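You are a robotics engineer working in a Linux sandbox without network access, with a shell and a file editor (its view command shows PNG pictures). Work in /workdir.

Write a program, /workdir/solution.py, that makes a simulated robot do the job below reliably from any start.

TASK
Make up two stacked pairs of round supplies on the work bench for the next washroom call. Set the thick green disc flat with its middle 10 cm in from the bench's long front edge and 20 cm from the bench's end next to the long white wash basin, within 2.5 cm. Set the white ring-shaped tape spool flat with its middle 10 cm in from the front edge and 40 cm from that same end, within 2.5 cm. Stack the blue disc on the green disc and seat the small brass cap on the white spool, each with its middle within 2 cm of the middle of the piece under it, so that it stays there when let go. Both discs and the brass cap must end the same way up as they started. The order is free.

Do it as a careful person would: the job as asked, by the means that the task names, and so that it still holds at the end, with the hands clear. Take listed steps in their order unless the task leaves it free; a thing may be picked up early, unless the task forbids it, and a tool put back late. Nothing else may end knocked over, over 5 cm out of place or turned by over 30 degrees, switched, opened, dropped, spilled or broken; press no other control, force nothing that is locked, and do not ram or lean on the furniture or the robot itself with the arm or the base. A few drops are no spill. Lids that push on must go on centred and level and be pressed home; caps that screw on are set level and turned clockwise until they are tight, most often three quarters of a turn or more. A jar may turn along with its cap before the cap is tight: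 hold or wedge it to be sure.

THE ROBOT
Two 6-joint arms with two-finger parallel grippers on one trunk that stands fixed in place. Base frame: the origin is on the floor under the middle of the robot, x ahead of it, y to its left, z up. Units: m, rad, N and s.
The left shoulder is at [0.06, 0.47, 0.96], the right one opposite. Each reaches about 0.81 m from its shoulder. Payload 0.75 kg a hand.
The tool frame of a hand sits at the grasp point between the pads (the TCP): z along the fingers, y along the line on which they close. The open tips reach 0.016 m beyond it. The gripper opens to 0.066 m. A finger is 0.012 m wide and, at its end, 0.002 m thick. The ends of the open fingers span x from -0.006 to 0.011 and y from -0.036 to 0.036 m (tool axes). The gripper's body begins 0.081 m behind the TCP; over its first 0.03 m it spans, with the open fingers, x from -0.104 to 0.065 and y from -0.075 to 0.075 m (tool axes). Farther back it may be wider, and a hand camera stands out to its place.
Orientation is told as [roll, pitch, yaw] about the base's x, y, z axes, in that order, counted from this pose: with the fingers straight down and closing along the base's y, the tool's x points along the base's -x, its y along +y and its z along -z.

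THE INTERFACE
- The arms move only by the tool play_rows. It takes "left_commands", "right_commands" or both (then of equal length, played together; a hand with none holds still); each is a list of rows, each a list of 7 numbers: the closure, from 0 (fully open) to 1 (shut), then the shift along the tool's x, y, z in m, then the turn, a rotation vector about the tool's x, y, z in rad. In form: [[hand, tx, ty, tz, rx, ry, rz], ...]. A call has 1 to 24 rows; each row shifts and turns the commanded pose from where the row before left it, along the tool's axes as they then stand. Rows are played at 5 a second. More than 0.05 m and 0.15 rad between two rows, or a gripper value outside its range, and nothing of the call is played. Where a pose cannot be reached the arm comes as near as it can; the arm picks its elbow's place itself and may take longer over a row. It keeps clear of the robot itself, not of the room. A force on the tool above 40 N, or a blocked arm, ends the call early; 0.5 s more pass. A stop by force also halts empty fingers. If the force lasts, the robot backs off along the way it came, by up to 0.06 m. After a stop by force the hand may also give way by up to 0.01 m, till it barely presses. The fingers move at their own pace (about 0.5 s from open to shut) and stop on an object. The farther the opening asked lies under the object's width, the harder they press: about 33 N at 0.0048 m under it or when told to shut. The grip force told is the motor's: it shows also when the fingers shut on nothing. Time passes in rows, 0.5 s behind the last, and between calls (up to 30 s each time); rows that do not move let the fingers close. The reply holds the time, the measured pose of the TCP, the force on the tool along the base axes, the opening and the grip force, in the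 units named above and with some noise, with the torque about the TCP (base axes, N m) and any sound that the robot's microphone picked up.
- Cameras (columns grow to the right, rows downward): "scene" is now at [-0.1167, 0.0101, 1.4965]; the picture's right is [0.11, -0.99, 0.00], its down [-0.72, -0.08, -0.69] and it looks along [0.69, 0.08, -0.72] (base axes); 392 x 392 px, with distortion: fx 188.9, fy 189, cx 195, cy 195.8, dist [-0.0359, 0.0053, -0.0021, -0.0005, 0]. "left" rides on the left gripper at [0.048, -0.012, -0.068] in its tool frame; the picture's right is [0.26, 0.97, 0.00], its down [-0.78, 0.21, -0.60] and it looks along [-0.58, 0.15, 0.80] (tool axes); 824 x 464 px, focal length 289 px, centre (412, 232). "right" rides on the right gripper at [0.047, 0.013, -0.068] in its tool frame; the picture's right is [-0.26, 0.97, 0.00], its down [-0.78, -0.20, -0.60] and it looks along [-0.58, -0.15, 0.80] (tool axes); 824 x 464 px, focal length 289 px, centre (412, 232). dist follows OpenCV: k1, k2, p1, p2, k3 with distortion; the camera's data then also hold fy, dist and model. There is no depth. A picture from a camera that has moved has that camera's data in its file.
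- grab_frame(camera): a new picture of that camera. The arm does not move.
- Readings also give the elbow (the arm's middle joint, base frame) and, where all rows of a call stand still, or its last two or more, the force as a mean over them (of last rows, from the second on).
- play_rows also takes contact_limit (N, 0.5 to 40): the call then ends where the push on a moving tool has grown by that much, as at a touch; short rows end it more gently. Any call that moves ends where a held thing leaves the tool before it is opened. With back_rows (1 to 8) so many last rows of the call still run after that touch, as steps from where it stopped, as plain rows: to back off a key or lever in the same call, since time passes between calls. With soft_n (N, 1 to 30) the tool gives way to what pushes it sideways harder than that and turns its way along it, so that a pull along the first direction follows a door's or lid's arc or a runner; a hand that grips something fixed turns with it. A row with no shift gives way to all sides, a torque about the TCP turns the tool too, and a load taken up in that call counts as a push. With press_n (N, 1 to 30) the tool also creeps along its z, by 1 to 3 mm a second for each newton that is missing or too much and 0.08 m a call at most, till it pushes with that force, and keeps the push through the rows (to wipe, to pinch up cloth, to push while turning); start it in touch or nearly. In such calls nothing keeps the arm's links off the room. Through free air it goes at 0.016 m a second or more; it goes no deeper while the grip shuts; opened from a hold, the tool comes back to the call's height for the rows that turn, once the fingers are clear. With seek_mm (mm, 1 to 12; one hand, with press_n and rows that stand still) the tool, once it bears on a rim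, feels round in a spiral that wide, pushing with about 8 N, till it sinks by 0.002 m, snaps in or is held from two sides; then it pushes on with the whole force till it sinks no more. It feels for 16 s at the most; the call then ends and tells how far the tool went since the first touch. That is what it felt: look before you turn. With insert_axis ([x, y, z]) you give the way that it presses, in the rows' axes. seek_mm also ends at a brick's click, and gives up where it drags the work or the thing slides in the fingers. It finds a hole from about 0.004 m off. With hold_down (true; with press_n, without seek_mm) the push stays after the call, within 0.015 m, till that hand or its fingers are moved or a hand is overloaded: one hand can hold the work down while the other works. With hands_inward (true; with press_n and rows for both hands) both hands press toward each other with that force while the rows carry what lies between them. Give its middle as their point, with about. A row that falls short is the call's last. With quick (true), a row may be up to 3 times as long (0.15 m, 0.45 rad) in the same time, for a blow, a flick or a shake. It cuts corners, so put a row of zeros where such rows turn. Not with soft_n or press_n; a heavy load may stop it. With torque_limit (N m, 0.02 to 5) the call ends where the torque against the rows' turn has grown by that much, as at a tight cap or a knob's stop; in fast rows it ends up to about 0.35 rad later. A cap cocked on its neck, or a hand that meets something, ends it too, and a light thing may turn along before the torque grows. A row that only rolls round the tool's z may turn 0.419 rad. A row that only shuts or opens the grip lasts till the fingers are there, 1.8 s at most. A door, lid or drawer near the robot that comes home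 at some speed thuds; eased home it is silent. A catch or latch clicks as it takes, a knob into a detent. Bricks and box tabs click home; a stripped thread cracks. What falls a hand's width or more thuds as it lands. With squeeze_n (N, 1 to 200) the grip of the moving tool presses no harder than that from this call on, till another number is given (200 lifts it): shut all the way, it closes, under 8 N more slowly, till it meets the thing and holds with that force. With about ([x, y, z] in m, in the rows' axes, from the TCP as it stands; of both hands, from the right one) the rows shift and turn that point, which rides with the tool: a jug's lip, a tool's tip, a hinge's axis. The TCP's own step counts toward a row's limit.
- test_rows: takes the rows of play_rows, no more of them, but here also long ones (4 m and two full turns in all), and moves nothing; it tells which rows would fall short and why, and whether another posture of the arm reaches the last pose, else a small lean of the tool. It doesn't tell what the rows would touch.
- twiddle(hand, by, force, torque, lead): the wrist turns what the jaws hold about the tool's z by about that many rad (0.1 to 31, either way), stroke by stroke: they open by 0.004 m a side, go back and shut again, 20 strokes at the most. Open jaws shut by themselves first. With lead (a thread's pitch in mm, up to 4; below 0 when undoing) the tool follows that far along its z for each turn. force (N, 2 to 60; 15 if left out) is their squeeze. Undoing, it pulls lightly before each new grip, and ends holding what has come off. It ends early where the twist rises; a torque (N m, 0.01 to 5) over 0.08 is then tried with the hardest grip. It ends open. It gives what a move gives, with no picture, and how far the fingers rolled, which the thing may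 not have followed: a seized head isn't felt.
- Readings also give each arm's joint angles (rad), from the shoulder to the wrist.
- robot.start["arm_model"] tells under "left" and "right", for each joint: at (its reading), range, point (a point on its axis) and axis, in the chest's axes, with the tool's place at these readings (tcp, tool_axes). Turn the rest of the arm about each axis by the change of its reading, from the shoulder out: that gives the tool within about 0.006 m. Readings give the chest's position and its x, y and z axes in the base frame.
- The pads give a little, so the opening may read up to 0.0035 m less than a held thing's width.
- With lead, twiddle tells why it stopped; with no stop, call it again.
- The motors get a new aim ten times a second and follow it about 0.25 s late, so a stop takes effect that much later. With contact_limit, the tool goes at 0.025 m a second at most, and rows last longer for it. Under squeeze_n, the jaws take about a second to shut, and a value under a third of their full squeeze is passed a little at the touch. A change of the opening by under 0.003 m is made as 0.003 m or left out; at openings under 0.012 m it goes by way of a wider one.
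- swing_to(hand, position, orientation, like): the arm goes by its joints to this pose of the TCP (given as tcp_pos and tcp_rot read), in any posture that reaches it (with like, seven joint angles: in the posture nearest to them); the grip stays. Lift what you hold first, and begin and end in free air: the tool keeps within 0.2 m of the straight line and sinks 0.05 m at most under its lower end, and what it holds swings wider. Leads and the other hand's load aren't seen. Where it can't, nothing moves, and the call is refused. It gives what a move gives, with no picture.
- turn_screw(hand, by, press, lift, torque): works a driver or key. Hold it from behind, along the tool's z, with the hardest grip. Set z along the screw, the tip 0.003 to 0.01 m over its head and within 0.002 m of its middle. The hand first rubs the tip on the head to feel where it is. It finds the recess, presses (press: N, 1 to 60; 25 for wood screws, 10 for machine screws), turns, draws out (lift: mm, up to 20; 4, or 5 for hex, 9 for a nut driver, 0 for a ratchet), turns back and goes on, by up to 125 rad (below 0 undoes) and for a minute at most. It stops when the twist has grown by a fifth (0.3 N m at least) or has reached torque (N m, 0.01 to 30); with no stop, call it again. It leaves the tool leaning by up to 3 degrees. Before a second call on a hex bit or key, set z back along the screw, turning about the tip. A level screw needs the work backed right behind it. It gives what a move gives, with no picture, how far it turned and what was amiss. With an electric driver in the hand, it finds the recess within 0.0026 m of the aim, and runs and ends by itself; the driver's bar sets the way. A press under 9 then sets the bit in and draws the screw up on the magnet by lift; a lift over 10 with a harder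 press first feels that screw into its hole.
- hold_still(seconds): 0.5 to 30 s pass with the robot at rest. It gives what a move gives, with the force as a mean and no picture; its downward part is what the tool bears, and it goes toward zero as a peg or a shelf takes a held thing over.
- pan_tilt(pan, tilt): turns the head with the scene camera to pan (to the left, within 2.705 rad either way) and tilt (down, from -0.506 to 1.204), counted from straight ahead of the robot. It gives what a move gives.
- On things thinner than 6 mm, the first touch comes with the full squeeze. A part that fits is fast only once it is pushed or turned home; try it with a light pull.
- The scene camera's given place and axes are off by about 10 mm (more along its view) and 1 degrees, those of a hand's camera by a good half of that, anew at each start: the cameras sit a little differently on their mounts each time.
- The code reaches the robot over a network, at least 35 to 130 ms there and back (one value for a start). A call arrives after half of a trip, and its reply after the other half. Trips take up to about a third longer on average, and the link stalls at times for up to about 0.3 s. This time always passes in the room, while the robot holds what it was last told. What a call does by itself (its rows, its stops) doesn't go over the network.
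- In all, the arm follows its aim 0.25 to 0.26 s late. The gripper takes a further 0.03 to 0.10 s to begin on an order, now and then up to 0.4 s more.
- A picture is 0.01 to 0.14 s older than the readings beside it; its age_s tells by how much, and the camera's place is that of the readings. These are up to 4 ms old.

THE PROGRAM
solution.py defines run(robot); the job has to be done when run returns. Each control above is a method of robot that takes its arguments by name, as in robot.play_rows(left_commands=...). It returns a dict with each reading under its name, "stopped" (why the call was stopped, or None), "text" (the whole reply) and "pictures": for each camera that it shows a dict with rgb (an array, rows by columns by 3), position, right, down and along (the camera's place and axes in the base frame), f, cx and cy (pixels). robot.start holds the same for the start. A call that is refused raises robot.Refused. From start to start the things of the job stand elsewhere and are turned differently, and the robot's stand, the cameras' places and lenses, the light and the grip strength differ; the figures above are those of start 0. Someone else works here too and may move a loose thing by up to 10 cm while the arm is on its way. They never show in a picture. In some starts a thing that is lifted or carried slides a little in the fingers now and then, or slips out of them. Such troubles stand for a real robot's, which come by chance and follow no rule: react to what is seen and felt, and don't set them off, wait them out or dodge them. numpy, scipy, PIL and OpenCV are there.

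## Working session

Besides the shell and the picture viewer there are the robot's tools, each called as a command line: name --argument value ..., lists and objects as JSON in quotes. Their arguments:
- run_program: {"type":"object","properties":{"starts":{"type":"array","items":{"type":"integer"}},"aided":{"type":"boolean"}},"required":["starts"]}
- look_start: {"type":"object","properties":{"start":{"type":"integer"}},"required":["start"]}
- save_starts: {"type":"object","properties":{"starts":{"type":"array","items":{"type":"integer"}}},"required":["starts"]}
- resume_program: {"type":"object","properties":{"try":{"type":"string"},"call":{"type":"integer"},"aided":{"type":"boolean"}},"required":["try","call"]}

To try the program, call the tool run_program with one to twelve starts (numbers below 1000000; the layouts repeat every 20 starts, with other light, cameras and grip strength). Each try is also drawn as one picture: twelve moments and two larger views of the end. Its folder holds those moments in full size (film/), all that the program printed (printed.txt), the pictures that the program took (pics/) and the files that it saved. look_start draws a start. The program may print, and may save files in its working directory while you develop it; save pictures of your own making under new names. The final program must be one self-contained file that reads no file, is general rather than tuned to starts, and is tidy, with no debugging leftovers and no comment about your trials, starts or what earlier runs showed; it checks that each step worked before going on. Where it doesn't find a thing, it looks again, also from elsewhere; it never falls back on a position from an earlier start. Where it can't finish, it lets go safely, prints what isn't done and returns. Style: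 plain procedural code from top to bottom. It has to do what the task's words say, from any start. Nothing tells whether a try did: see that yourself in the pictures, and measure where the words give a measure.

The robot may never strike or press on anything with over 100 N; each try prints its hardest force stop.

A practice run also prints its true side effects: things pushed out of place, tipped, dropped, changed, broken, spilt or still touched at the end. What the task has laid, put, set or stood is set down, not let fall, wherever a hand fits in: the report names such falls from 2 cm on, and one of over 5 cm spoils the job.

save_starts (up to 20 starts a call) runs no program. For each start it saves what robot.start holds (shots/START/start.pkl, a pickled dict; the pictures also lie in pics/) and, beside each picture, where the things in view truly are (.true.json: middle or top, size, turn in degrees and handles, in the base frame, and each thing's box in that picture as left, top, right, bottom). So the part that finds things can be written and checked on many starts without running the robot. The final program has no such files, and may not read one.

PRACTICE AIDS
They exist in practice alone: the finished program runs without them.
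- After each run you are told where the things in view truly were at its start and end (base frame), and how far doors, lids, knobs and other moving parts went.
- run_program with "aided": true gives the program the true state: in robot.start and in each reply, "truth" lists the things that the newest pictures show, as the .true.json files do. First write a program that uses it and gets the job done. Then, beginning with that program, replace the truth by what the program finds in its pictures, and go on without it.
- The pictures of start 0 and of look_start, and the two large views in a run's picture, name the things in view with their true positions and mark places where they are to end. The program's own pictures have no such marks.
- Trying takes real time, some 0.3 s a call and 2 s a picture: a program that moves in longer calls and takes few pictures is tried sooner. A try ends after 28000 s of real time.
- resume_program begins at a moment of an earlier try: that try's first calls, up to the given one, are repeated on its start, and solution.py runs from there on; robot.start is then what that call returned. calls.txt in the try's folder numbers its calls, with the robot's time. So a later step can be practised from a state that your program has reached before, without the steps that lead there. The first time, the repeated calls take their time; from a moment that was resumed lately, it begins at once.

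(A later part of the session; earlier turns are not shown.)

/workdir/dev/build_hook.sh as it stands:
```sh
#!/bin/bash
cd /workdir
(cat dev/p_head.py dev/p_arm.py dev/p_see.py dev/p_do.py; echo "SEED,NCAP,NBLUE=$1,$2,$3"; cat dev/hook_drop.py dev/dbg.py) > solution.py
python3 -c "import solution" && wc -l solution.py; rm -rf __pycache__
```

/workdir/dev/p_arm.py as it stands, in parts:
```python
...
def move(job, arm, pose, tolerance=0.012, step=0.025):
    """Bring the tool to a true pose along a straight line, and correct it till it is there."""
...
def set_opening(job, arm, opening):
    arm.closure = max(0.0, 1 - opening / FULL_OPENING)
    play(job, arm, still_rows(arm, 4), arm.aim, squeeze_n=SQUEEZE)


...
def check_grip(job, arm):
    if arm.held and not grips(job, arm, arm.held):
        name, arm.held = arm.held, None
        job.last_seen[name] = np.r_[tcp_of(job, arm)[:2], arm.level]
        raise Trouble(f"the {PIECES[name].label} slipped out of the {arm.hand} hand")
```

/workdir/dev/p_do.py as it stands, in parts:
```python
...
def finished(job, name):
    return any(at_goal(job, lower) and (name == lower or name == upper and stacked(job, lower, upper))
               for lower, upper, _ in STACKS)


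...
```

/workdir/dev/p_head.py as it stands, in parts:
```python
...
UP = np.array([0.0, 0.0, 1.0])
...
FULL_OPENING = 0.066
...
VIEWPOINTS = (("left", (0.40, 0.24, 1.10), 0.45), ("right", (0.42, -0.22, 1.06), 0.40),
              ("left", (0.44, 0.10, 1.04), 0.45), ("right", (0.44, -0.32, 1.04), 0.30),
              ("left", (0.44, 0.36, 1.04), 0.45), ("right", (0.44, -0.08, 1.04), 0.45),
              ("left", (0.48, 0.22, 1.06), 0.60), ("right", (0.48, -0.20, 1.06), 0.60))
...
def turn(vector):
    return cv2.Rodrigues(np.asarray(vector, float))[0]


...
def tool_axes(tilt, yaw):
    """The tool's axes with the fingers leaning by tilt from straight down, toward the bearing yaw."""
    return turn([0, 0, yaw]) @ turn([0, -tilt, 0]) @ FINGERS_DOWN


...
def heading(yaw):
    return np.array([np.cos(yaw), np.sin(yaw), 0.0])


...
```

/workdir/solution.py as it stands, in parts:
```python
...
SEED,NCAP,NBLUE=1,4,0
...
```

```bash
cd /workdir; grep -v "dq " runs/014_start15/trace.txt | sed -n '/DROP/,$p' | cut -c1-220 | head -40; cat > dev/hook_drop.py <<'E'

# ---- test hook: let the upper piece fall near its support a few times
_put_down=put_down;_rng=[];_drops={'cap':NCAP,'blue':NBLUE}
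STACKS=STACKS if NBLUE and NCAP else STACKS[1:] if NCAP else STACKS[:1]
def left_over(job): return [n for s in STACKS for n in s[:2] if not (job.goals and finished(job,n))]
def stacked(job,lower,upper,_s=stacked): return _drops[upper]==0 and _s(job,lower,upper)
def put_down(job,plan):
    if plan.support and _drops[plan.name]>0:
        _drops[plan.name]-=1;arm=plan.arm
        if not _rng: _rng.append(np.random.default_rng(SEED+int(1e4*abs(job.robot.start['left_tcp_pos'][0]))))
        g=_rng[0]
        r=g.uniform(*((0.021,0.028) if g.uniform()<.65 else (0.001,0.005))) if plan.name=='cap' else g.uniform(.027,.036)
        off=r*heading(g.uniform(0,6.28))
        axes=tool_axes(plan.tilt,plan.yaw_down)
        if r<.01: axes=turn(0.45*heading(plan.yaw_down+np.pi/2+g.uniform(-1.5,1.5))*(1 if plan.tilt>.6 else -1))@axes
        move(job,arm,(plan.target+off+UP*0.014-axes@arm.held_at,axes),tolerance=0.005,step=0.01)
        print('DROP',plan.name,off*1e3)
        set_opening(job,arm,FULL_OPENING);check_grip(job,arm)
    _put_down(job,plan)
def survey(job,_survey=survey):
    global VIEWPOINTS
    if job.corner is not None: VIEWPOINTS=VIEWPOINTS[:2]
    _survey(job)
E
dev/build_hook.sh 1 4 0
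```

```text
PRINT DROP cap [ 2.4 -0.8  0. ]
        opening 0.066 0.0661 0.1 [0.8 0.3 0. ] 
PRINT Note: the brass cap slipped out of the left hand.
        opening 0.0881 0.0661 0.1 [ 0.2  0.1 -0.1] 
   96.2 move l [603.1  88.9 947.9]  err [-0.9  0.8 -6.7] elb 0.88 F [0.3, -0.2, -6.9] op 0.0661  
   98.0 move l [584.4 102.2 984.7]  err [ 1.1 -0.3 -0.2] elb 0.96 F [22.1, -16.1, 1.6] op 0.0661  
        opening 0.066 0.0661 0.0 [-0.2  0.2  0.2] 
  102.7 move l [ 400.  240. 1100.]  err [-0.5  2.2  7.3] elb 1.61 F [12.6, -8.5, 4.6] op 0.0661  
        LOOK 13 l tw [-2.6  1.4  0.3] eye 0.99  |cap [618  86 873][11 -2 -2] 0.99 d10 |blue [610 -68 861][ 9 -1  1] 0.97 d11 |spool [614  88 861][7 0 1] 0.79 d10 |green [ 567 -208  860][ 9 -3  0] 0.99 d12
  105.3 move l [ 360.  380. 1120.]  err [-2.1  0.7  4.5] elb 1.79 F [11.4, -5.2, 5.5] op 0.0661  
  107.9 move r [ 420. -220. 1060.]  err [-0.1 -0.7 -0.1] elb 1.58 F [-10.8, -9.4, -5.0] op 0.0661  
        LOOK 14 r tw [-2.2 -3.2  4.1] eye 1.00  |green [ 559 -211  863][ 1 -6  3] 0.99 d7
  111.2 move r [ 360. -380. 1120.]  err [-2.2 -1.3 -0.9] elb 1.76 F [10.1, 3.4, 2.9] op 0.0661  
  115.9 move l [579.6  86.  962.2]  err [-2.2 -0.  -6.2] elb 0.91 F [-17.4, 18.3, -3.3] op 0.0661  
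        LOOK 15 l tw [-2.5  1.5  1.1] eye 0.99  |cap [614  86 878][ 7 -2  3] 0.96 d4 |spool [611  86 866][ 4 -2  6] 0.81 d4
  119.4 move l [596.6 100.9 963.4]  err [ 2.1 -0.1  4.3] elb 0.32 F [-1.3, -0.8, 2.8] op 0.0661  
        LOOK 16 l tw [-2.5  0.8  0.5] eye 0.99  |cap [611  85 873][ 4 -3 -2] 0.97 d4 |blue [606 -70 859][ 5 -3 -1] 0.95 d6 |spool [610  86 861][ 3 -2  1] 0.79 d4 |green [ 563 -208  859][ 5 -3 -1] 0.88 d9
  122.6 move l [604.3 122.  962.2]  err [ -0.2   2.2 -14.4] elb 0.88 F [15.7, -7.0, 2.6] op 0.0661  
  123.6 move l [604.3 122.  962.2]  err [ -1.4   0.6 -10.7] elb 0.87 F [1.2, 1.0, -8.0] op 0.0661  
        LOOK 17 l tw [-2.2  0.5  1.4] eye 0.99  |cap [606  82 871][-1 -6 -4] 0.96 d4 |blue [601 -75 856][ 0 -8 -4] 0.86 d9 |spool [606  83 858][-1 -5 -2] 0.80 d4
PLAN None
  127.8 move l [567.7  82.7 960.7]  err [-0.6 -1.1  8.4] elb 0.96 F [-15.6, 17.1, -3.9] op 0.0661  
        LOOK 18 l tw [-2.4  1.6  0.5] eye 0.99  |cap [614  86 878][ 7 -2  3] 0.96 d4 |spool [611  86 866][ 4 -2  6] 0.81 d4
  131.4 move l [587.3  95.6 961.9]  err [-0.8  0.6  3. ] elb 0.51 F [-25.9, 17.9, -6.6] op 0.0661  
        LOOK 19 l tw [-2.5  1.2  0.4] eye 0.99  |cap [612  85 873][ 5 -3 -2] 0.97 d4 |blue [605 -70 860][ 4 -3  0] 0.89 d6 |spool [610  86 862][ 3 -2  2] 0.80 d4 |green [ 562 -210  860][ 4 -5  0] 0.96 d8
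  134.7 move l [592.9 118.3 960.7]  err [1.6 0.4 1.8] elb 0.93 F [0.6, -2.0, 3.6] op 0.0661  
        LOOK 20 l tw [-2.2  0.6  1.4] eye 0.99  |cap [606  82 871][-1 -6 -4] 0.97 d4 |blue [601 -74 856][ 0 -7 -4] 0.91 d8 |spool [605  83 858][-2 -5 -2] 0.80 d4
        opening 0.0881 0.0661 0.0 [-0.5  0.1 -1.2] 
        opening 0.066 0.0661 0.0 [-0.2  0.3 -0.4] 
  143.1 move l [ 360.  380. 1120.]  err [-4.3  1.2  4.4] elb 1.79 F [11.3, -4.9, 5.7] op 0.0661  
PRINT Both stacks are in place.
1327 solution.py
```

run_program --starts '[15,2]' --aided true

```text
start 15: the program ran to its end; ended at 462 s after 218 calls; force stops 1, the hardest at 40 N; side effects: stop ends tipped; picture: runs/015_start15/film.png
truly, at the start (base frame, m): rim block middle [0.558, -0.205, 0.871], turned 71.0 degrees; thread tape spool middle [0.551, 0.333, 0.867], turned -134.0 degrees; cistern tablet middle [0.57, 0.02, 0.869], turned 166.0 degrees; brass stop end middle [0.545, 0.166, 0.869], turned 8.0 degrees
truly, at the end (base frame, m): rim block middle [0.558, -0.205, 0.871], turned 71.0 degrees; thread tape spool middle [0.605, 0.088, 0.867], turned -150.0 degrees; cistern tablet middle [0.57, 0.02, 0.869], turned 166.0 degrees; brass stop end middle [0.558, 0.381, 0.87], turned 156.0 degrees
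truly, parts that move: floor cleaner trigger turns from 0 (shut) to 20 (open) degrees: -0 at the start, -0 to -0 on the way, -0 at the end; kitchen scale tare button slides from 0 (shut) to 2 (open) mm: -0 at the start, -0 to -0 on the way, -0 at the end; scrubber on-off key slides from 0 (shut) to 4 (open) mm: -0 at the start, -0 to -0 on the way, -0 at the end; glass cleaner trigger turns from 0 (shut) to 20 (open) degrees: -0 at the start, -0 to -0 on the way, -0 at the end
DROP cap [-12.6  20.6   0. ]
Note: the brass cap slipped out of the left hand.
DROP cap [-20.8   4.7   0. ]
Note: the brass cap slipped out of the left hand.
Note: the brass cap has tipped.
Note: the fingers missed the brass cap.
Note: the brass cap has tipped.
Note: the brass cap slipped out of the left hand.
Note: the brass cap has tipped.
Note: the left hand stays 0.033 m off its way.
Note: the left hand stays 0.043 m off its way.
Note: the left hand stays 0.021 m off its way.
Note: the left hand stays 0.050 m off its way.
Note: the left hand stays 0.035 m off its way.
Note: the left hand stays 0.036 m off its way.
Note: the left hand stays 0.041 m off its way.
Note: the left hand stays 0.046 m off its way.
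Note: the left hand stays 0.043 m off its way.
Not in place: spool, cap.

start 2: the program ran to its end; ended at 438 s after 218 calls; force stops 0; side effects: none; picture: runs/015_start2/film.png
truly, at the start (base frame, m): rim block middle [0.653, -0.339, 0.871], turned -1.0 degrees; thread tape spool middle [0.581, 0.205, 0.867], turned 88.0 degrees; cistern tablet middle [0.53, -0.207, 0.869], turned 130.0 degrees; brass stop end middle [0.552, 0.092, 0.869], turned 133.0 degrees
truly, at the end (base frame, m): rim block middle [0.653, -0.339, 0.871], turned -1.0 degrees; thread tape spool middle [0.602, 0.035, 0.867], turned 75.0 degrees; cistern tablet middle [0.53, -0.207, 0.869], turned 130.0 degrees; brass stop end middle [0.621, -0.114, 0.869], turned -84.0 degrees; hygiene swab middle [0.76, -0.242, 0.865], turned 180.0 degrees; floor cleaner refill bottle middle [0.837, -0.08, 0.952], turned 0.0 degrees; floor cleaner trigger middle [0.803, -0.08, 1.041], turned to -0.0 degrees (shut 0.0, open 20.0); kitchen scale tare button middle [0.816, -0.305, 0.879], slid to -0.0 (shut 0.0, open 0.002); strength tester pen middle [0.782, 0.122, 0.869], turned -90.0 degrees; floor cleaner sprayer head middle [0.834, -0.08, 0.982], turned 0.0 degrees; kitchen scale middle [0.902, -0.25, 0.869], turned -90.0 degrees; mixing paddle middle [0.852, 0.105, 0.864], turned -90.0 degrees
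truly, parts that move: floor cleaner trigger turns from 0 (shut) to 20 (open) degrees: -0 at the start, -0 to -0 on the way, -0 at the end; kitchen scale tare button slides from 0 (shut) to 2 (open) mm: -0 at the start, -0 to -0 on the way, -0 at the end; glass cleaner trigger turns from 0 (shut) to 20 (open) degrees: -0 at the start, -0 to -0 on the way, -0 at the end
DROP cap [ -6.8 -23.5   0. ]
Note: the brass cap slipped out of the left hand.
Note: the brass cap has tipped.
Note: the brass cap is not upright.
Note: the brass cap has tipped.
Note: the right hand stays 0.071 m off its way.
Note: the right hand stays 0.059 m off its way.
Note: the right hand stays 0.067 m off its way.
Note: the right hand stays 0.039 m off its way.
Note: the right hand stays 0.043 m off its way.
Note: the right hand stays 0.031 m off its way.
Note: the right hand stays 0.037 m off its way.
Note: the right hand stays 0.041 m off its way.
Note: the right hand stays 0.033 m off its way.
Note: the right hand stays 0.038 m off its way.
Note: the right hand stays 0.054 m off its way.
Stopped: the right hand stays 0.043 m off its way.
Not in place: cap.
```

```bash
cd /workdir; grep -v "dq " runs/015_start15/trace.txt | awk '/DROP/{n++} n>=2' | cut -c1-230 | grep -v "^ *opening 0.066" | head -120
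```

```text
PRINT DROP cap [-20.8   4.7   0. ]
PRINT Note: the brass cap slipped out of the left hand.
        opening 0.0875 0.0655 0.0 [0.3 0.2 0.5] 
  156.9 move l [573.4  93.8 938.5]  err [ 0.4  0.5 -2.1] elb 0.97 F [0.1, 0.5, -8.0] op 0.0655  
  158.4 move l [557.2 105.4 974.8]  err [-0.1 -0.7  1.3] elb 1.03 F [21.6, -15.4, 0.4] op 0.0655  
  162.9 move l [ 400.  240. 1100.]  err [-1.5  1.2  6.9] elb 1.61 F [12.0, -8.8, 3.7] op 0.0655  
        LOOK 21 l tw [-2.5  1.4  0.3] eye 0.99  TILT cap 96 [0.562, 0.095, 0.871] |cap [574  92 858][12 -3 -1] 0.63 d10 |blue [576  21 861][6 1 1] 0.97 d9 |spool [612  88 860][7 0 0] 0.95 d10 |green [ 567 -208  859][ 9 -3 -1] 0.99
  166.2 move l [ 360.  380. 1120.]  err [-3.   0.2  6.1] elb 1.79 F [9.8, -4.5, 6.3] op 0.0655  
  168.9 move r [ 420. -220. 1060.]  err [-0.7  0.8 -0.3] elb 1.56 F [-11.3, -9.1, -5.3] op 0.0661  
        LOOK 22 r tw [-2.3 -3.4  4.1] eye 1.00  TILT cap 96 [0.562, 0.095, 0.871] |blue [571  11 864][ 1 -9  4] 0.89 d9 |green [ 559 -211  865][ 1 -6  5] 0.98 d7
  172.4 move r [ 360. -380. 1120.]  err [-0.7  0.9 -1. ] elb 1.75 F [11.2, 4.0, 4.2] op 0.0661  
  176.7 move l [535.7  92.9 947.9]  err [-1.8 -0.1 -0.1] elb 1.22 F [-12.3, 15.1, -1.7] op 0.0655  
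        LOOK 23 l tw [-2.4  1.3  0.6] eye 0.99  TILT cap 96 [0.562, 0.095, 0.871] |blue [574  18 867][ 4 -2  7] 0.98 d4 |spool [609  85 867][ 4 -3  7] 0.92 d5
  180.7 move l [555.5 105.4 949. ]  err [ 1.3  0.4 -0.1] elb 0.92 F [-21.2, 14.8, -5.2] op 0.0655  
        LOOK 24 l tw [-2.5  1.3  0.7] eye 0.99  TILT cap 96 [0.562, 0.095, 0.871] |cap [773  90 866][211  -5   7] 0.75 d10 |blue [573  17 861][ 3 -3  1] 0.89 d5 |spool [607  85 861][ 2 -3  1] 0.98 d4 |green [ 561 -209  861][ 3 -4 
  184.3 move l [561.6 128.  947.9]  err [  0.    0.6 -11. ] elb 1.20 F [9.6, -5.7, 1.7] op 0.0655  
        LOOK 25 l tw [-2.1  0.5  1.7] eye 0.99  TILT cap 96 [0.562, 0.095, 0.871] |blue [568  12 856][-2 -8 -4] 0.95 d5 |spool [602  83 858][-3 -5 -2] 1.00 d4
TIPPED? cap (array([565. ,  90.2, 870.5]), 'lean 98 az -178') 23.1s truth [([0.562, 0.095, 0.871], 96, -178.0)]
PRINT Note: the brass cap has tipped.
RIGHTING ('left', 'up', 'tilt 55 yaw 2', 'down', 'tilt -15 yaw -75', array([560.3, 306.4, 864.4]), 'cost 11.8', 'lean after 28')
  213.3 move l [514.2  88.8 942.4]  err [-0.2 -1.2  5.9] elb 1.45 F [-9.4, 14.5, 0.5] op 0.0655  
        opening 0.042 0.0415 0.0 [ 0.  -0.3 -0.3] 
  217.9 move l [540.4  89.5 899.8]  err [ 2.3 -0.4  2.7] elb 1.40 F [-10.3, 11.4, 3.3] op 0.0415  
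  218.9 move l [540.4  89.5 899.8] trim err [ 0.5  0.5 -0.4] elb 1.40 F [-2.7, 4.5, 2.8] op 0.0415  
  220.5 move l [555.2  89.9 877.4]  err [-0.7  0.2  4.2] elb 1.36 F [-13.4, 11.1, 6.7] op 0.0418  
  221.5 move l [555.2  89.9 877.4] trim err [-0.3 -1.   3.8] elb 1.37 F [-6.3, 0.7, 9.8] op 0.0423  
  222.5 move l [555.2  89.9 877.4] trim err [-0.1 -0.9  3.9] elb 1.37 F [-5.3, -2.1, 12.7] op 0.0423  
  223.5 move l [555.2  89.9 877.4] trim err [ 0.1 -0.8  4.1] elb 1.36 F [-10.4, 12.0, 11.7] op 0.0418  
  224.5 move l [555.2  89.9 877.4] trim err [ 0.1 -1.1  3.8] elb 1.37 F [-2.1, -6.2, 15.2] op 0.0423  
  225.5 move l [555.2  89.9 877.4] trim err [ 0.2 -1.   3.9] elb 1.37 F [-5.8, -2.8, 17.3] op 0.0426  
        opening 0 0.0319 0.5 [0.7 2.5 0. ] stopped in row 1 (left hand): the force on the tool passed its limit at 40 N (the readings are from after the stop); the commanded pose is now the measured one
PRINT Note: the fingers missed the brass cap.
        opening 0.0539 0.0539 0.0 [-0.9 -1.6  0. ] 
  229.7 move l [547.   89.8 907. ]  err [-0.2  1.2 -5.4] elb 1.40 F [11.8, -13.0, -6.7] op 0.0539  
  231.6 move l [514.3  89.6 946.3]  err [-0.7 -0.3 -0.6] elb 1.47 F [12.1, -13.2, -4.5] op 0.0539  
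  236.4 move l [ 400.  240. 1100.]  err [-1.8  3.   5.2] elb 1.64 F [1.4, -2.2, -7.8] op 0.0658  
        LOOK 26 l tw [-2.5  1.2  0.2] eye 0.99  TILT cap 97 [0.562, 0.095, 0.871] |blue [577  20 862][7 0 2] 0.98 d9 |spool [613  87 861][ 8 -1  1] 0.97 d10 |green [ 567 -210  859][ 9 -5 -1] 0.99 d13
  239.4 move l [ 360.  380. 1120.]  err [-3.1  6.   1.4] elb 1.80 F [10.8, -5.1, 6.3] op 0.0658  
  242.1 move r [ 420. -220. 1060.]  err [ 1.1  2.9 -2.8] elb 1.55 F [-10.8, -9.4, -5.5] op 0.0661  
        LOOK 27 r tw [-2.2 -3.3  4.1] eye 1.00  TILT cap 97 [0.562, 0.095, 0.871] |blue [570  10 864][  0 -10   4] 0.85 d10 |green [ 559 -211  865][ 1 -6  5] 0.97 d7
  245.3 move r [ 360. -380. 1120.]  err [-0.2  2.  -1.1] elb 1.75 F [11.0, 4.8, 5.1] op 0.0661  
  249.7 move l [526.4  91.9 950.6]  err [ 0.7 -2.4  4.3] elb 1.24 F [-12.4, 15.5, -1.7] op 0.0658  
        LOOK 28 l tw [-2.4  1.5  0.9] eye 0.99  TILT cap 97 [0.562, 0.095, 0.871] |blue [574  18 867][ 4 -2  7] 0.98 d4 |spool [610  85 867][ 5 -3  7] 0.93 d5
  253.4 move l [546.3 104.2 951.8]  err [-1.1 -0.9  1.2] elb 0.98 F [-19.3, 14.9, -5.1] op 0.0658  
        LOOK 29 l tw [-2.6  1.2  0.8] eye 0.99  TILT cap 97 [0.562, 0.095, 0.871] |cap [781  88 863][219  -7   4] 0.77 d11 |blue [573  17 861][ 3 -3  1] 0.91 d5 |spool [607  85 861][ 2 -3  1] 0.98 d4 |green [ 562 -208  862][ 4 -3 
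  256.9 move l [552.6 126.8 950.6]  err [-0.5 -0.5 -9.9] elb 1.24 F [7.5, -5.7, 2.0] op 0.0658  
        LOOK 30 l tw [-2.   0.5  1.8] eye 0.99  TILT cap 97 [0.562, 0.095, 0.871] |blue [568  13 857][-2 -7 -3] 0.95 d5 |spool [602  83 858][-3 -5 -2] 1.00 d4
TIPPED? cap (array([565.5,  90.1, 870. ]), 'lean 99 az -177') 20.4s truth [([0.562, 0.095, 0.871], 97, -178.0)]
PRINT Note: the brass cap has tipped.
RIGHTING ('left', 'up', 'tilt 55 yaw 3', 'down', 'tilt -15 yaw -75', array([560.3, 306.4, 864.4]), 'cost 12.5', 'lean after 29')
  282.9 move l [514.8  87.3 941.9]  err [ 1.5 -1.7  8.1] elb 1.42 F [-8.7, 14.4, 1.4] op 0.0658  
        opening 0.042 0.0418 0.2 [-0.2 -0.7  0.5] 
  287.5 move l [541.   88.8 899.2]  err [-0.1 -5.4  4.9] elb 1.38 F [-11.2, 11.7, 3.6] op 0.0418  
  288.5 move l [541.   88.8 899.2] trim err [ 0.7 -1.7  2. ] elb 1.38 F [1.6, -1.9, 4.2] op 0.0418  
  290.1 move l [555.7  89.6 876.9]  err [-0.1 -4.9  4.7] elb 1.32 F [-13.8, 13.8, 6.5] op 0.0418  
  291.1 move l [555.7  89.6 876.9] trim err [ 0.  -4.8  4.5] elb 1.33 F [2.7, -9.0, 8.9] op 0.0418  
  292.1 move l [555.7  89.6 876.9] trim err [ 0.  -4.8  4.5] elb 1.33 F [-0.6, -7.8, 9.9] op 0.0418  
  293.1 move l [555.7  89.6 876.9] trim err [ 0.  -4.6  4.6] elb 1.33 F [-1.4, -3.7, 8.8] op 0.0415  
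  294.1 move l [555.7  89.6 876.9] trim err [ 0.  -3.9  4.8] elb 1.33 F [7.7, -17.4, 11.8] op 0.0412  
  295.1 move l [555.7  89.6 876.9] trim err [ 0.1 -3.8  4.9] elb 1.33 F [4.9, -13.7, 11.8] op 0.0412  
        opening 0 0.0249 18.3 [ 1.8  6.9 -0.2] 
  298.6 move l [555.7  89.6 904.7]  err [ -2.    6.3 -20.6] elb 1.32 F [0.2, 1.4, -8.8] op 0.0249  
  300.2 move l [555.7  89.6 904.7]  err [ -0.2   1.8 -12.1] elb 1.32 F [1.0, -1.1, -8.1] op 0.0249  
  301.6 move l [555.7  89.6 904.7]  err [ 0.2 -1.3 -1.2] elb 1.32 F [13.1, -15.8, -7.0] op 0.0249  
  305.5 move l [561.1 303.4 910.9]  err [  -1.6 -107.7   -5.4] elb 1.37 F [-8.5, 6.0, -2.1] op 0.0 stopped in row 13 (left hand): the held thing left the tool; the comma 
PRINT Note: the brass cap slipped out of the left hand.
        opening 0.05 0.0499 0.0 [ 0.3 -0.4  0.1] 
  308.9 move l [555.5 195.8 934.6]  err [-1.9  0.1 -2.6] elb 1.35 F [0.3, -0.2, -8.2] op 0.0499  
  310.5 move l [538.3 197.6 970.6]  err [-1.9  3.4 -5.3] elb 1.38 F [14.8, -8.6, -2.6] op 0.0499  
  314.7 move l [ 400.  240. 1100.]  err [-6.   3.2 -3.1] elb 1.66 F [11.5, -8.6, 3.2] op 0.0658  
        LOOK 31 l tw [-2.5  1.4  0.3] eye 0.99  TILT cap 180 [0.56, 0.177, 0.869] |cap [573 176 858][13 -1 -2] 0.77 d9 |blue [577  21 862][7 1 2] 0.97 d9 |spool [613  88 861][8 0 1] 1.00 d10 |green [ 567 -209  859][ 9 -4 -1] 0.99 
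  318.1 move l [ 360.  380. 1120.]  err [-2.4  6.4 -1.5] elb 1.81 F [8.1, -3.9, 2.7] op 0.0658  
  320.7 move r [ 420. -220. 1060.]  err [-0.6  1.5 -0.8] elb 1.56 F [-11.3, -9.6, -4.1] op 0.0661  
        LOOK 32 r tw [-2.2 -3.2  4.1] eye 1.00  TILT cap 180 [0.56, 0.177, 0.869] |cap [563 171 862][ 3 -6  2] 0.67 d13 |blue [570  10 864][  0 -10   4] 0.87 d10 |green [ 558 -211  864][ 0 -6  4] 0.99 d7
  324.2 move r [ 360. -380. 1120.]  err [ 0.5  0.2 -0.3] elb 1.75 F [11.7, 4.5, 6.7] op 0.0661  
  328.0 move l [534.2 172.8 947.9]  err [ 0.1 -1.3 -3.5] elb 1.48 F [-11.3, 12.0, -0.3] op 0.0658  
        LOOK 33 l tw [-2.5  1.1  0.9] eye 0.99  TILT cap 180 [0.56, 0.177, 0.869] |spool [610  85 867][ 5 -3  7] 0.99 d5
  331.8 move l [552.5 187.5 949.1]  err [ 0.8  2.7 -0.4] elb 1.27 F [-16.9, 9.1, -3.2] op 0.0658  
        LOOK 34 l tw [-2.5  1.2  1.2] eye 0.99  TILT cap 180 [0.56, 0.177, 0.869] |blue [573  16 859][ 3 -4 -1] 0.93 d6
  334.7 move l [555.9 210.7 947.9]  err [ 0.2 -0.2 -3. ] elb 1.48 F [0.6, -1.5, 2.4] op 0.0658  
        LOOK 35 l tw [-2.   0.2  2. ] eye 0.99  TILT cap 180 [0.56, 0.177, 0.869] |blue [568   8 856][ -2 -12  -4] 0.84 d9 |spool [601  83 858][-4 -5 -2] 1.00 d7
TIPPED? cap (array([563.2, 172.7, 869.5]), 'lean 177 az -15') 18.5s truth [([0.56, 0.177, 0.869], 180, 149.0)]
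PRINT Note: the brass cap has tipped.
RIGHTING ('left', 'up', 'tilt 15 yaw -15', 'down', 'tilt 55 yaw -12', array([561.7, 366.4, 864.4]), 'cost 24.9', 'lean after 137')
  357.8 move l [547.7 176.9 946. ]  err [0.9 0.4 2.1] elb 1.03 F [-19.1, 12.6, -3.9] op 0.0658  
        opening 0.042 0.0418 0.0 [ 0.  -0.3  0. ] 
  361.7 move l [555.7 174.7 910.4]  err [ 2.6 -0.6  3.1] elb 1.07 F [2.5, -2.0, 4.9] op 0.0418  
  362.9 move l [555.7 174.7 910.4] trim err [-0.   1.9 -2.6] elb 1.09 F [1.8, -2.0, 3.3] op 0.0418  
  363.8 move l [555.7 174.7 910.4] trim err [ 0.2  0.5 -1. ] elb 1.07 F [-15.9, 10.2, -2.3] op 0.0418  
  365.4 move l [560.2 173.5 881. ]  err [ 2.9 -0.3  1.7] elb 1.09 F [4.4, -2.0, 6.4] op 0.0418  
  366.4 move l [560.2 173.5 881. ] trim err [-0.3  1.7 -2.3] elb 1.09 F [1.9, -1.8, 3.6] op 0.0418  
  367.4 move l [560.2 173.5 881. ] trim err [0.5 0.  0.4] elb 1.08 F [-16.5, 11.4, -2.6] op 0.0418  
        opening 0 0.0232 18.2 [ 0.7 -0.5  0.8] 
  371.0 move l [560.2 173.5 903.5]  err [ -2.2   0.8 -13.6] elb 1.06 F [6.9, -4.6, -6.2] op 0.0232  
  372.4 move l [560.2 173.5 903.5]  err [-0.8 -0.1 -3.6] elb 1.05 F [17.7, -12.6, -1.8] op 0.0232  
  377.4 move l [552.  368.4 901.6]  err [  4.1 -32.9   2.6] elb 2.02 F [14.1, -5.8, -7.4] op 0.0232  
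PRINT Note: the left hand stays 0.033 m off its way.
  379.0 move l [558.2 335.1 895.3] trim err [ 1.4 41.  14.2] elb 1.94 F [-5.6, 1.3, -4.6] op 0.0232  
PRINT Note: the left hand stays 0.043 m off its way.
  382.1 move l [559.6 376.1 874.9] TOUCH [ -0.4  10.7 -25.9] err [-0.4 10.7  8.7] elb 1.88 F [1.9, -2.2, 11.4] op 0.0215  
        relax [ -3.8 -18.4   8. ] [-12.8, 4.2, 0.2] 
        opening 0.05 0.0496 0.1 [-0.9 -1.1  0. ] 
  386.0 move l [549.6 365.9 920.2]  err [  1.1 -26.1   5.2] elb 1.57 F [-2.2, 1.3, -7.3] op 0.0496  
  388.3 move l [549.6 365.9 920.2]  err [  1.7 -16.5   4.5] elb 1.59 F [16.9, -7.7, -1.7] op 0.0496  
  390.5 move l [549.6 365.9 920.2]  err [ 1.1 -9.6  6.9] elb 1.61 F [17.1, -7.1, -0.8] op 0.0496  
  392.1 move l [530.2 360.4 956.6]  err [ 6.5 -8.9 11.1] elb 1.61 F [16.4, -7.4, 0.1] op 0.0496  
  393.9 move l [530.2 360.4 956.6]  err [ 6.2 -3.3 15.9] elb 1.62 F [16.9, -8.3, 1.5] op 0.0496  
  395.3 move l [530.2 360.4 956.6]  err [ 6.2  3.2 17.5] elb 1.64 F [16.2, -7.0, 0.0] op 0.0496  
  396.7 move l [530.2 360.4 956.6]  err [ 5.1  5.  20.8] elb 1.65 F [16.0, -7.7, 0.3] op 0.0496  
  398.1 move l [530.2 360.4 956.6]  err [ 4.4  5.8 22.4] elb 1.67 F [16.0, -6.0, 0.0] op 0.0496  
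  399.5 move l [530.2 360.4 956.6]  err [ 1.3  1.7 20.6] elb 1.67 F [16.0, -6.9, -0.1] op 0.0496  
PRINT Note: the left hand stays 0.021 m off its way.
        opening 0.0716 0.0655 0.0 [-0.1  0.1  0.1] 
  405.4 move l [ 400.  240. 1100.]  err [ 20.5 -13.4  43.7] elb 1.32 F [4.6, -3.0, -3.2] op 0.0655  
PRINT Note: the left hand stays 0.050 m off its way.
        opening 0.0875 0.0655 0.1 [-0.4  0.   0.3] 
  409.7 move l [ 400.  240. 1100.]  err [21.7 -7.4 25.9] elb 1.43 F [13.7, -9.7, 8.0] op 0.0655  
        LOOK 36 l tw [-2.5  1.4  0. ] eye 0.99  TILT cap 180 [0.558, 0.381, 0.87] |blue [576  21 862][6 1 2] 0.97 d9 |spool [612  88 861][7 0 1] 1.00 d9 |green [ 566 -209  859][ 8 -4 -1] 0.99 d12
  413.4 move l [ 360.  380. 1120.]  err [ 2.5  0.1 18.7] elb 1.66 F [11.7, -5.4, 6.4] op 0.0655  
  416.0 move r [ 420. -220. 1060.]  err [ 1.1 -0.2  0.3] elb 1.55 F [-10.4, -8.8, -4.1] op 0.0661  
```

```bash
cd /workdir; grep -v "dq " runs/015_start2/trace.txt | awk '/DROP/{n++} n>=1' | cut -c1-230 | grep -v "^ *opening 0.066" | head -70
```

```text
PRINT DROP cap [ -6.8 -23.5   0. ]
PRINT Note: the brass cap slipped out of the left hand.
        opening 0.0879 0.0659 0.0 [ 0.1 -0.2  0.1] 
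   97.0 move l [591.   25.7 948.6]  err [-2.2 -0.  -8.1] elb 0.78 F [1.6, -1.3, -8.2] op 0.0659  
   98.9 move l [570.7  41.5 985.9]  err [-0.7 -0.7  5.3] elb 0.93 F [22.1, -18.5, 3.0] op 0.0659  
  103.6 move l [ 400.  240. 1100.]  err [-2.2 -1.1  8.7] elb 1.61 F [12.2, -10.3, 5.6] op 0.0659  
        LOOK 13 l tw [ 2.2 -1.6  0.2] eye 0.95  TILT cap 96 [0.608, -0.027, 0.871] |blue [ 531 -207  863][1 0 3] 0.98 d12 |spool [601  37 865][-1  2  5] 1.00 d9 |green [ 655 -343  862][ 2 -4  2] 0.91 d16
  107.4 move l [ 360.  380. 1120.]  err [-3.3 -0.3  5.2] elb 1.77 F [11.9, -4.1, 6.4] op 0.0659  
  110.0 move r [ 420. -220. 1060.]  err [ 2.4 -1.1 -0.7] elb 1.58 F [-10.8, -8.9, -5.3] op 0.0659  
        LOOK 14 r tw [-1.5 -1.1  2. ] eye 1.00  TILT cap 96 [0.608, -0.027, 0.871] |blue [ 530 -207  863][0 0 3] 0.98 d6 |green [ 651 -338  864][-2  1  4] 0.74 d10
  113.3 move r [ 360. -380. 1120.]  err [-2.3 -0.8  0.3] elb 1.78 F [11.7, 4.8, 5.8] op 0.0659  
  118.4 move l [557.5  25.7 954.5]  err [ 1.6 -0.2 -2.4] elb 0.70 F [-20.0, 25.0, -4.7] op 0.0659  
        LOOK 15 l tw [ 1.6 -2.3 -0. ] eye 0.95  TILT cap 96 [0.608, -0.027, 0.871] |spool [604  40 863][2 5 3] 0.99 d3
  122.0 move l [559.4  52.2 955.7]  err [ 0.8  0.  -0.6] elb 0.37 F [-20.0, 15.5, -4.0] op 0.0659  
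        LOOK 16 l tw [ 2.7 -1.   1.1] eye 0.95  TILT cap 96 [0.608, -0.027, 0.871] |blue [ 533 -209  864][ 3 -2  4] 0.87 d8 |spool [603  36 866][1 1 6] 0.99 d4
  126.0 move l [585.5  59.2 954.5]  err [-0.3  0.4 -1.3] elb 0.72 F [-17.3, 7.9, -0.8] op 0.0659  
        LOOK 17 l tw [ 3.6 -0.6 -0.1] eye 0.95  TILT cap 96 [0.608, -0.027, 0.871] |spool [604  37 871][ 2  2 11] 0.99 d3 |green [ 665 -374  863][ 12 -35   3] 0.95 d17
TIPPED? cap (array([613.6, -26.8, 874.1]), 'lean 98 az -131') 19.9s truth [([0.608, -0.027, 0.871], 96, -43.0)]
PRINT Note: the brass cap has tipped.
RIGHTING None
PRINT Note: the brass cap is not upright.
        opening 0.0879 0.0659 0.1 [ 1.3  0.6 -2.7] 
  154.4 move l [ 400.  240. 1100.]  err [-3.4  0.9  0.7] elb 1.64 F [13.7, -8.2, 5.9] op 0.0659  
        LOOK 18 l tw [ 2.4 -1.5  0.2] eye 0.95  TILT cap 96 [0.608, -0.027, 0.871] |blue [ 532 -207  863][2 0 3] 0.97 d12 |spool [601  37 865][-1  2  5] 0.99 d10 |green [ 656 -343  862][ 3 -4  2] 0.92 d16
  158.1 move l [ 360.  380. 1120.]  err [-2.4  2.2  0.7] elb 1.78 F [12.7, -4.5, 6.4] op 0.0659  
  160.7 move r [ 420. -220. 1060.]  err [ 3.2 -0.2 -1. ] elb 1.58 F [-10.4, -9.3, -5.6] op 0.0659  
        LOOK 19 r tw [-1.5 -1.1  1.9] eye 1.00  TILT cap 96 [0.608, -0.027, 0.871] |blue [ 530 -208  863][ 0 -1  3] 0.99 d6 |green [ 650 -338  864][-3  1  4] 0.76 d10
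  165.6 move r [602.4 -63.8 954.2]  err [-1.4  0.8 -4.6] elb 0.59 F [-29.9, -15.0, -4.1] op 0.0659  
        LOOK 20 r tw [-1.8 -1.5  1.9] eye 1.00  TILT cap 96 [0.608, -0.027, 0.871] |cap [612 -26 866][ 4  1 13] 0.62 d4 |spool [604  34 865][ 2 -1  5] 0.95 d5
  169.1 move r [570.1 -61.3 955.3]  err [-2.1  2.  -0.4] elb 0.39 F [-13.6, -11.0, -3.0] op 0.0659  
        LOOK 21 r tw [-1.4 -1.1  1.1] eye 1.00  TILT cap 96 [0.608, -0.027, 0.871] |spool [605  34 863][ 3 -1  3] 0.88 d5
  172.3 move r [575.1 -29.7 954.2]  err [-0.9  1.7 -1.1] elb 0.49 F [-21.6, -24.4, -4.9] op 0.0659  
        LOOK 22 r tw [-1.7 -1.8  1.6] eye 1.00  TILT cap 96 [0.608, -0.027, 0.871] |spool [605  32 862][ 3 -3  2] 0.78 d4
TIPPED? cap (array([612.5, -27.7, 872.2]), 'lean 98 az -128') 25.6s truth [([0.608, -0.027, 0.871], 96, -43.0)]
PRINT Note: the brass cap has tipped.
RIGHTING ('right', 'up', 'tilt 55 yaw 52', 'down', 'tilt -15 yaw -39', array([ 568. , -298.1,  865.1]), 'cost 17.1', 'lean after 28')
  202.9 move r [581.3 -67.7 944.1]  err [ -0.7   0.  -18.7] elb 1.33 F [13.3, 9.2, -3.0] op 0.0659  
  203.9 move r [581.3 -67.7 944.1]  err [ -1.   -1.4 -18.7] elb 1.33 F [7.1, 4.1, -7.2] op 0.0659  
  204.9 move r [581.3 -67.7 944.1]  err [ 0.4  0.2 -8. ] elb 1.33 F [15.9, 7.2, -4.8] op 0.0659  
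        opening 0.042 0.0421 0.2 [-0.3 -0.2 -0.2] 
  209.0 move r [597.4 -47.1 901.4]  err [-2.3  0.2 -0.5] elb 1.23 F [-14.8, -8.9, 4.4] op 0.0421  
  210.6 move r [606.5 -35.4 879.1]  err [ 1.3 -1.   0.4] elb 1.13 F [-15.7, -11.1, 6.6] op 0.0421  
        opening 0 0.0248 20.1 [0.6 0.7 0.8] 
  214.6 move r [606.5 -35.4 913.3]  err [ 0.1 -1.5 -8.9] elb 1.10 F [-1.8, 0.0, -8.5] op 0.0248  
  215.5 move r [606.5 -35.4 913.3] trim err [-0.9  1.  -0.9] elb 1.10 F [21.6, 11.8, -5.7] op 0.0248  
  222.4 move r [ 570.4 -300.1  919.5]  err [ 1.8 -0.1  0.6] elb 0.65 F [-20.2, -4.5, -2.7] op 0.0248  
  224.0 move r [ 570.4 -300.1  895.6]  err [ 0.2 -2.5 -0.4] elb 0.74 F [13.5, 2.7, 4.4] op 0.0248  
  225.6 move r [ 570.6 -302.6  885.2] TOUCH [ 0.6  0.3 -7. ] err [0.6 0.3 3. ] elb 0.76 F [6.7, 1.2, 5.2] op 0.0248  
  227.0 move r [ 571.2 -302.3  883.2] TOUCH [-0.4 -0.1 -5.1] err [-0.4 -0.1 -0.1] elb 0.76 F [-7.8, -2.0, 2.2] op 0.0248  
  228.4 move r [ 570.8 -302.4  878.1] TOUCH [ 0.7  0.2 -1.5] err [0.7 0.2 3.5] elb 0.77 F [14.2, 2.8, 9.5] op 0.0248  
        relax [0.1 0.  0. ] [15.8, 3.2, 0.3] 
        opening 0.042 0.0419 0.2 [-0.3 -0.7  0. ] 
  232.1 move r [ 573.2 -304.4  911.3]  err [ 0.1 -0.3 -0.7] elb 0.67 F [-25.3, -4.7, -5.4] op 0.0419  
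  234.1 move r [ 580.  -310.7  946.6]  err [-1.1 -0.2  3.1] elb 0.41 F [-28.2, -5.5, -5.5] op 0.0419  
  240.6 move r [ 544.8 -329.   953.2]  err [ 1.1 -0.3  6.6] elb 1.73 F [17.2, 1.8, -2.0] op 0.0658  
        LOOK 23 r tw [-1.8 -0.8  2.6] eye 1.00  |cap [ 572 -301  863][ 4 -1  3] 0.80 d4 |blue [ 534 -208  863][ 4 -1  3] 0.89 d5 |green [ 654 -341  867][ 1 -2  7] 0.98 d4
  244.5 move r [ 545.8 -305.6  954.4]  err [ 0.4 -1.1 -1.2] elb 1.55 F [-16.0, -6.0, -3.2] op 0.0658  
        LOOK 24 r tw [-1.5 -0.7  2.8] eye 1.00  |cap [ 572 -300  860][4 0 0] 0.96 d4 |blue [ 532 -209  863][ 2 -2  3] 0.75 d4 |green [ 653 -338  864][0 1 4] 0.91 d5
  247.8 move r [ 530.8 -287.7  953.2]  err [-1.  -0.2 -3. ] elb 1.71 F [-0.1, -0.9, 4.4] op 0.0658  
        LOOK 25 r tw [-1.9 -0.9  2.6] eye 1.00  |cap [ 570 -305  859][ 2 -5 -1] 0.97 d4 |green [ 653 -342  861][ 0 -3  1] 0.92 d5
PLAN ('cap', 'right', array([ 570.5, -304.5,  858.5]), array([ 568.2, -278.1,  865.1]), None, 'tilt 20 yaw 18 21 cost 0.0')
  254.3 move r [ 551.  -310.9  949.4]  err [1.5 1.3 2.4] elb 1.48 F [-18.2, -4.4, -3.7] op 0.0658  
        opening 0.042 0.0434 0.1 [0.7 0.5 0. ] 
        LOOK 26 r tw [-1.5 -0.6  2.5] eye 1.00  |cap [ 571 -300  860][3 0 0] 0.94 d4 |blue [ 533 -209  862][ 3 -2  2] 0.71 d5 |green [ 654 -338  863][1 1 3] 0.82 d5
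  259.2 move r [ 562.3 -302.9  914.3]  err [-0.3 -2.6 -0.5] elb 1.49 F [3.7, 0.0, 6.4] op 0.0434  
        LOOK 27 r tw [-1.4 -0.5  2.4] eye 1.00  |cap [ 571 -300  860][3 0 0] 0.91 d3 |blue [ 533 -209  862][ 3 -2  2] 0.70 d4 |green [ 654 -339  862][1 0 2] 0.78 d5
  261.8 move r [ 568.1 -301.4  885.6]  err [ 0.1  0.5 -0.9] elb 1.50 F [3.8, 0.6, 6.1] op 0.0434  
        LOOK 28 r tw [-1.4 -0.5  2.6] eye 1.00  |cap [ 571 -301  860][ 3 -1  0] 0.85 d2 |green [ 654 -339  862][1 0 2] 0.74 d4
        opening 0 0.0245 19.9 [-0.4  0.2 -1.3] 
  266.2 move r [ 565.8 -301.4  904.8]  err [0.2 0.2 0.6] elb 1.49 F [0.4, -0.9, -9.8] op 0.0245  
```

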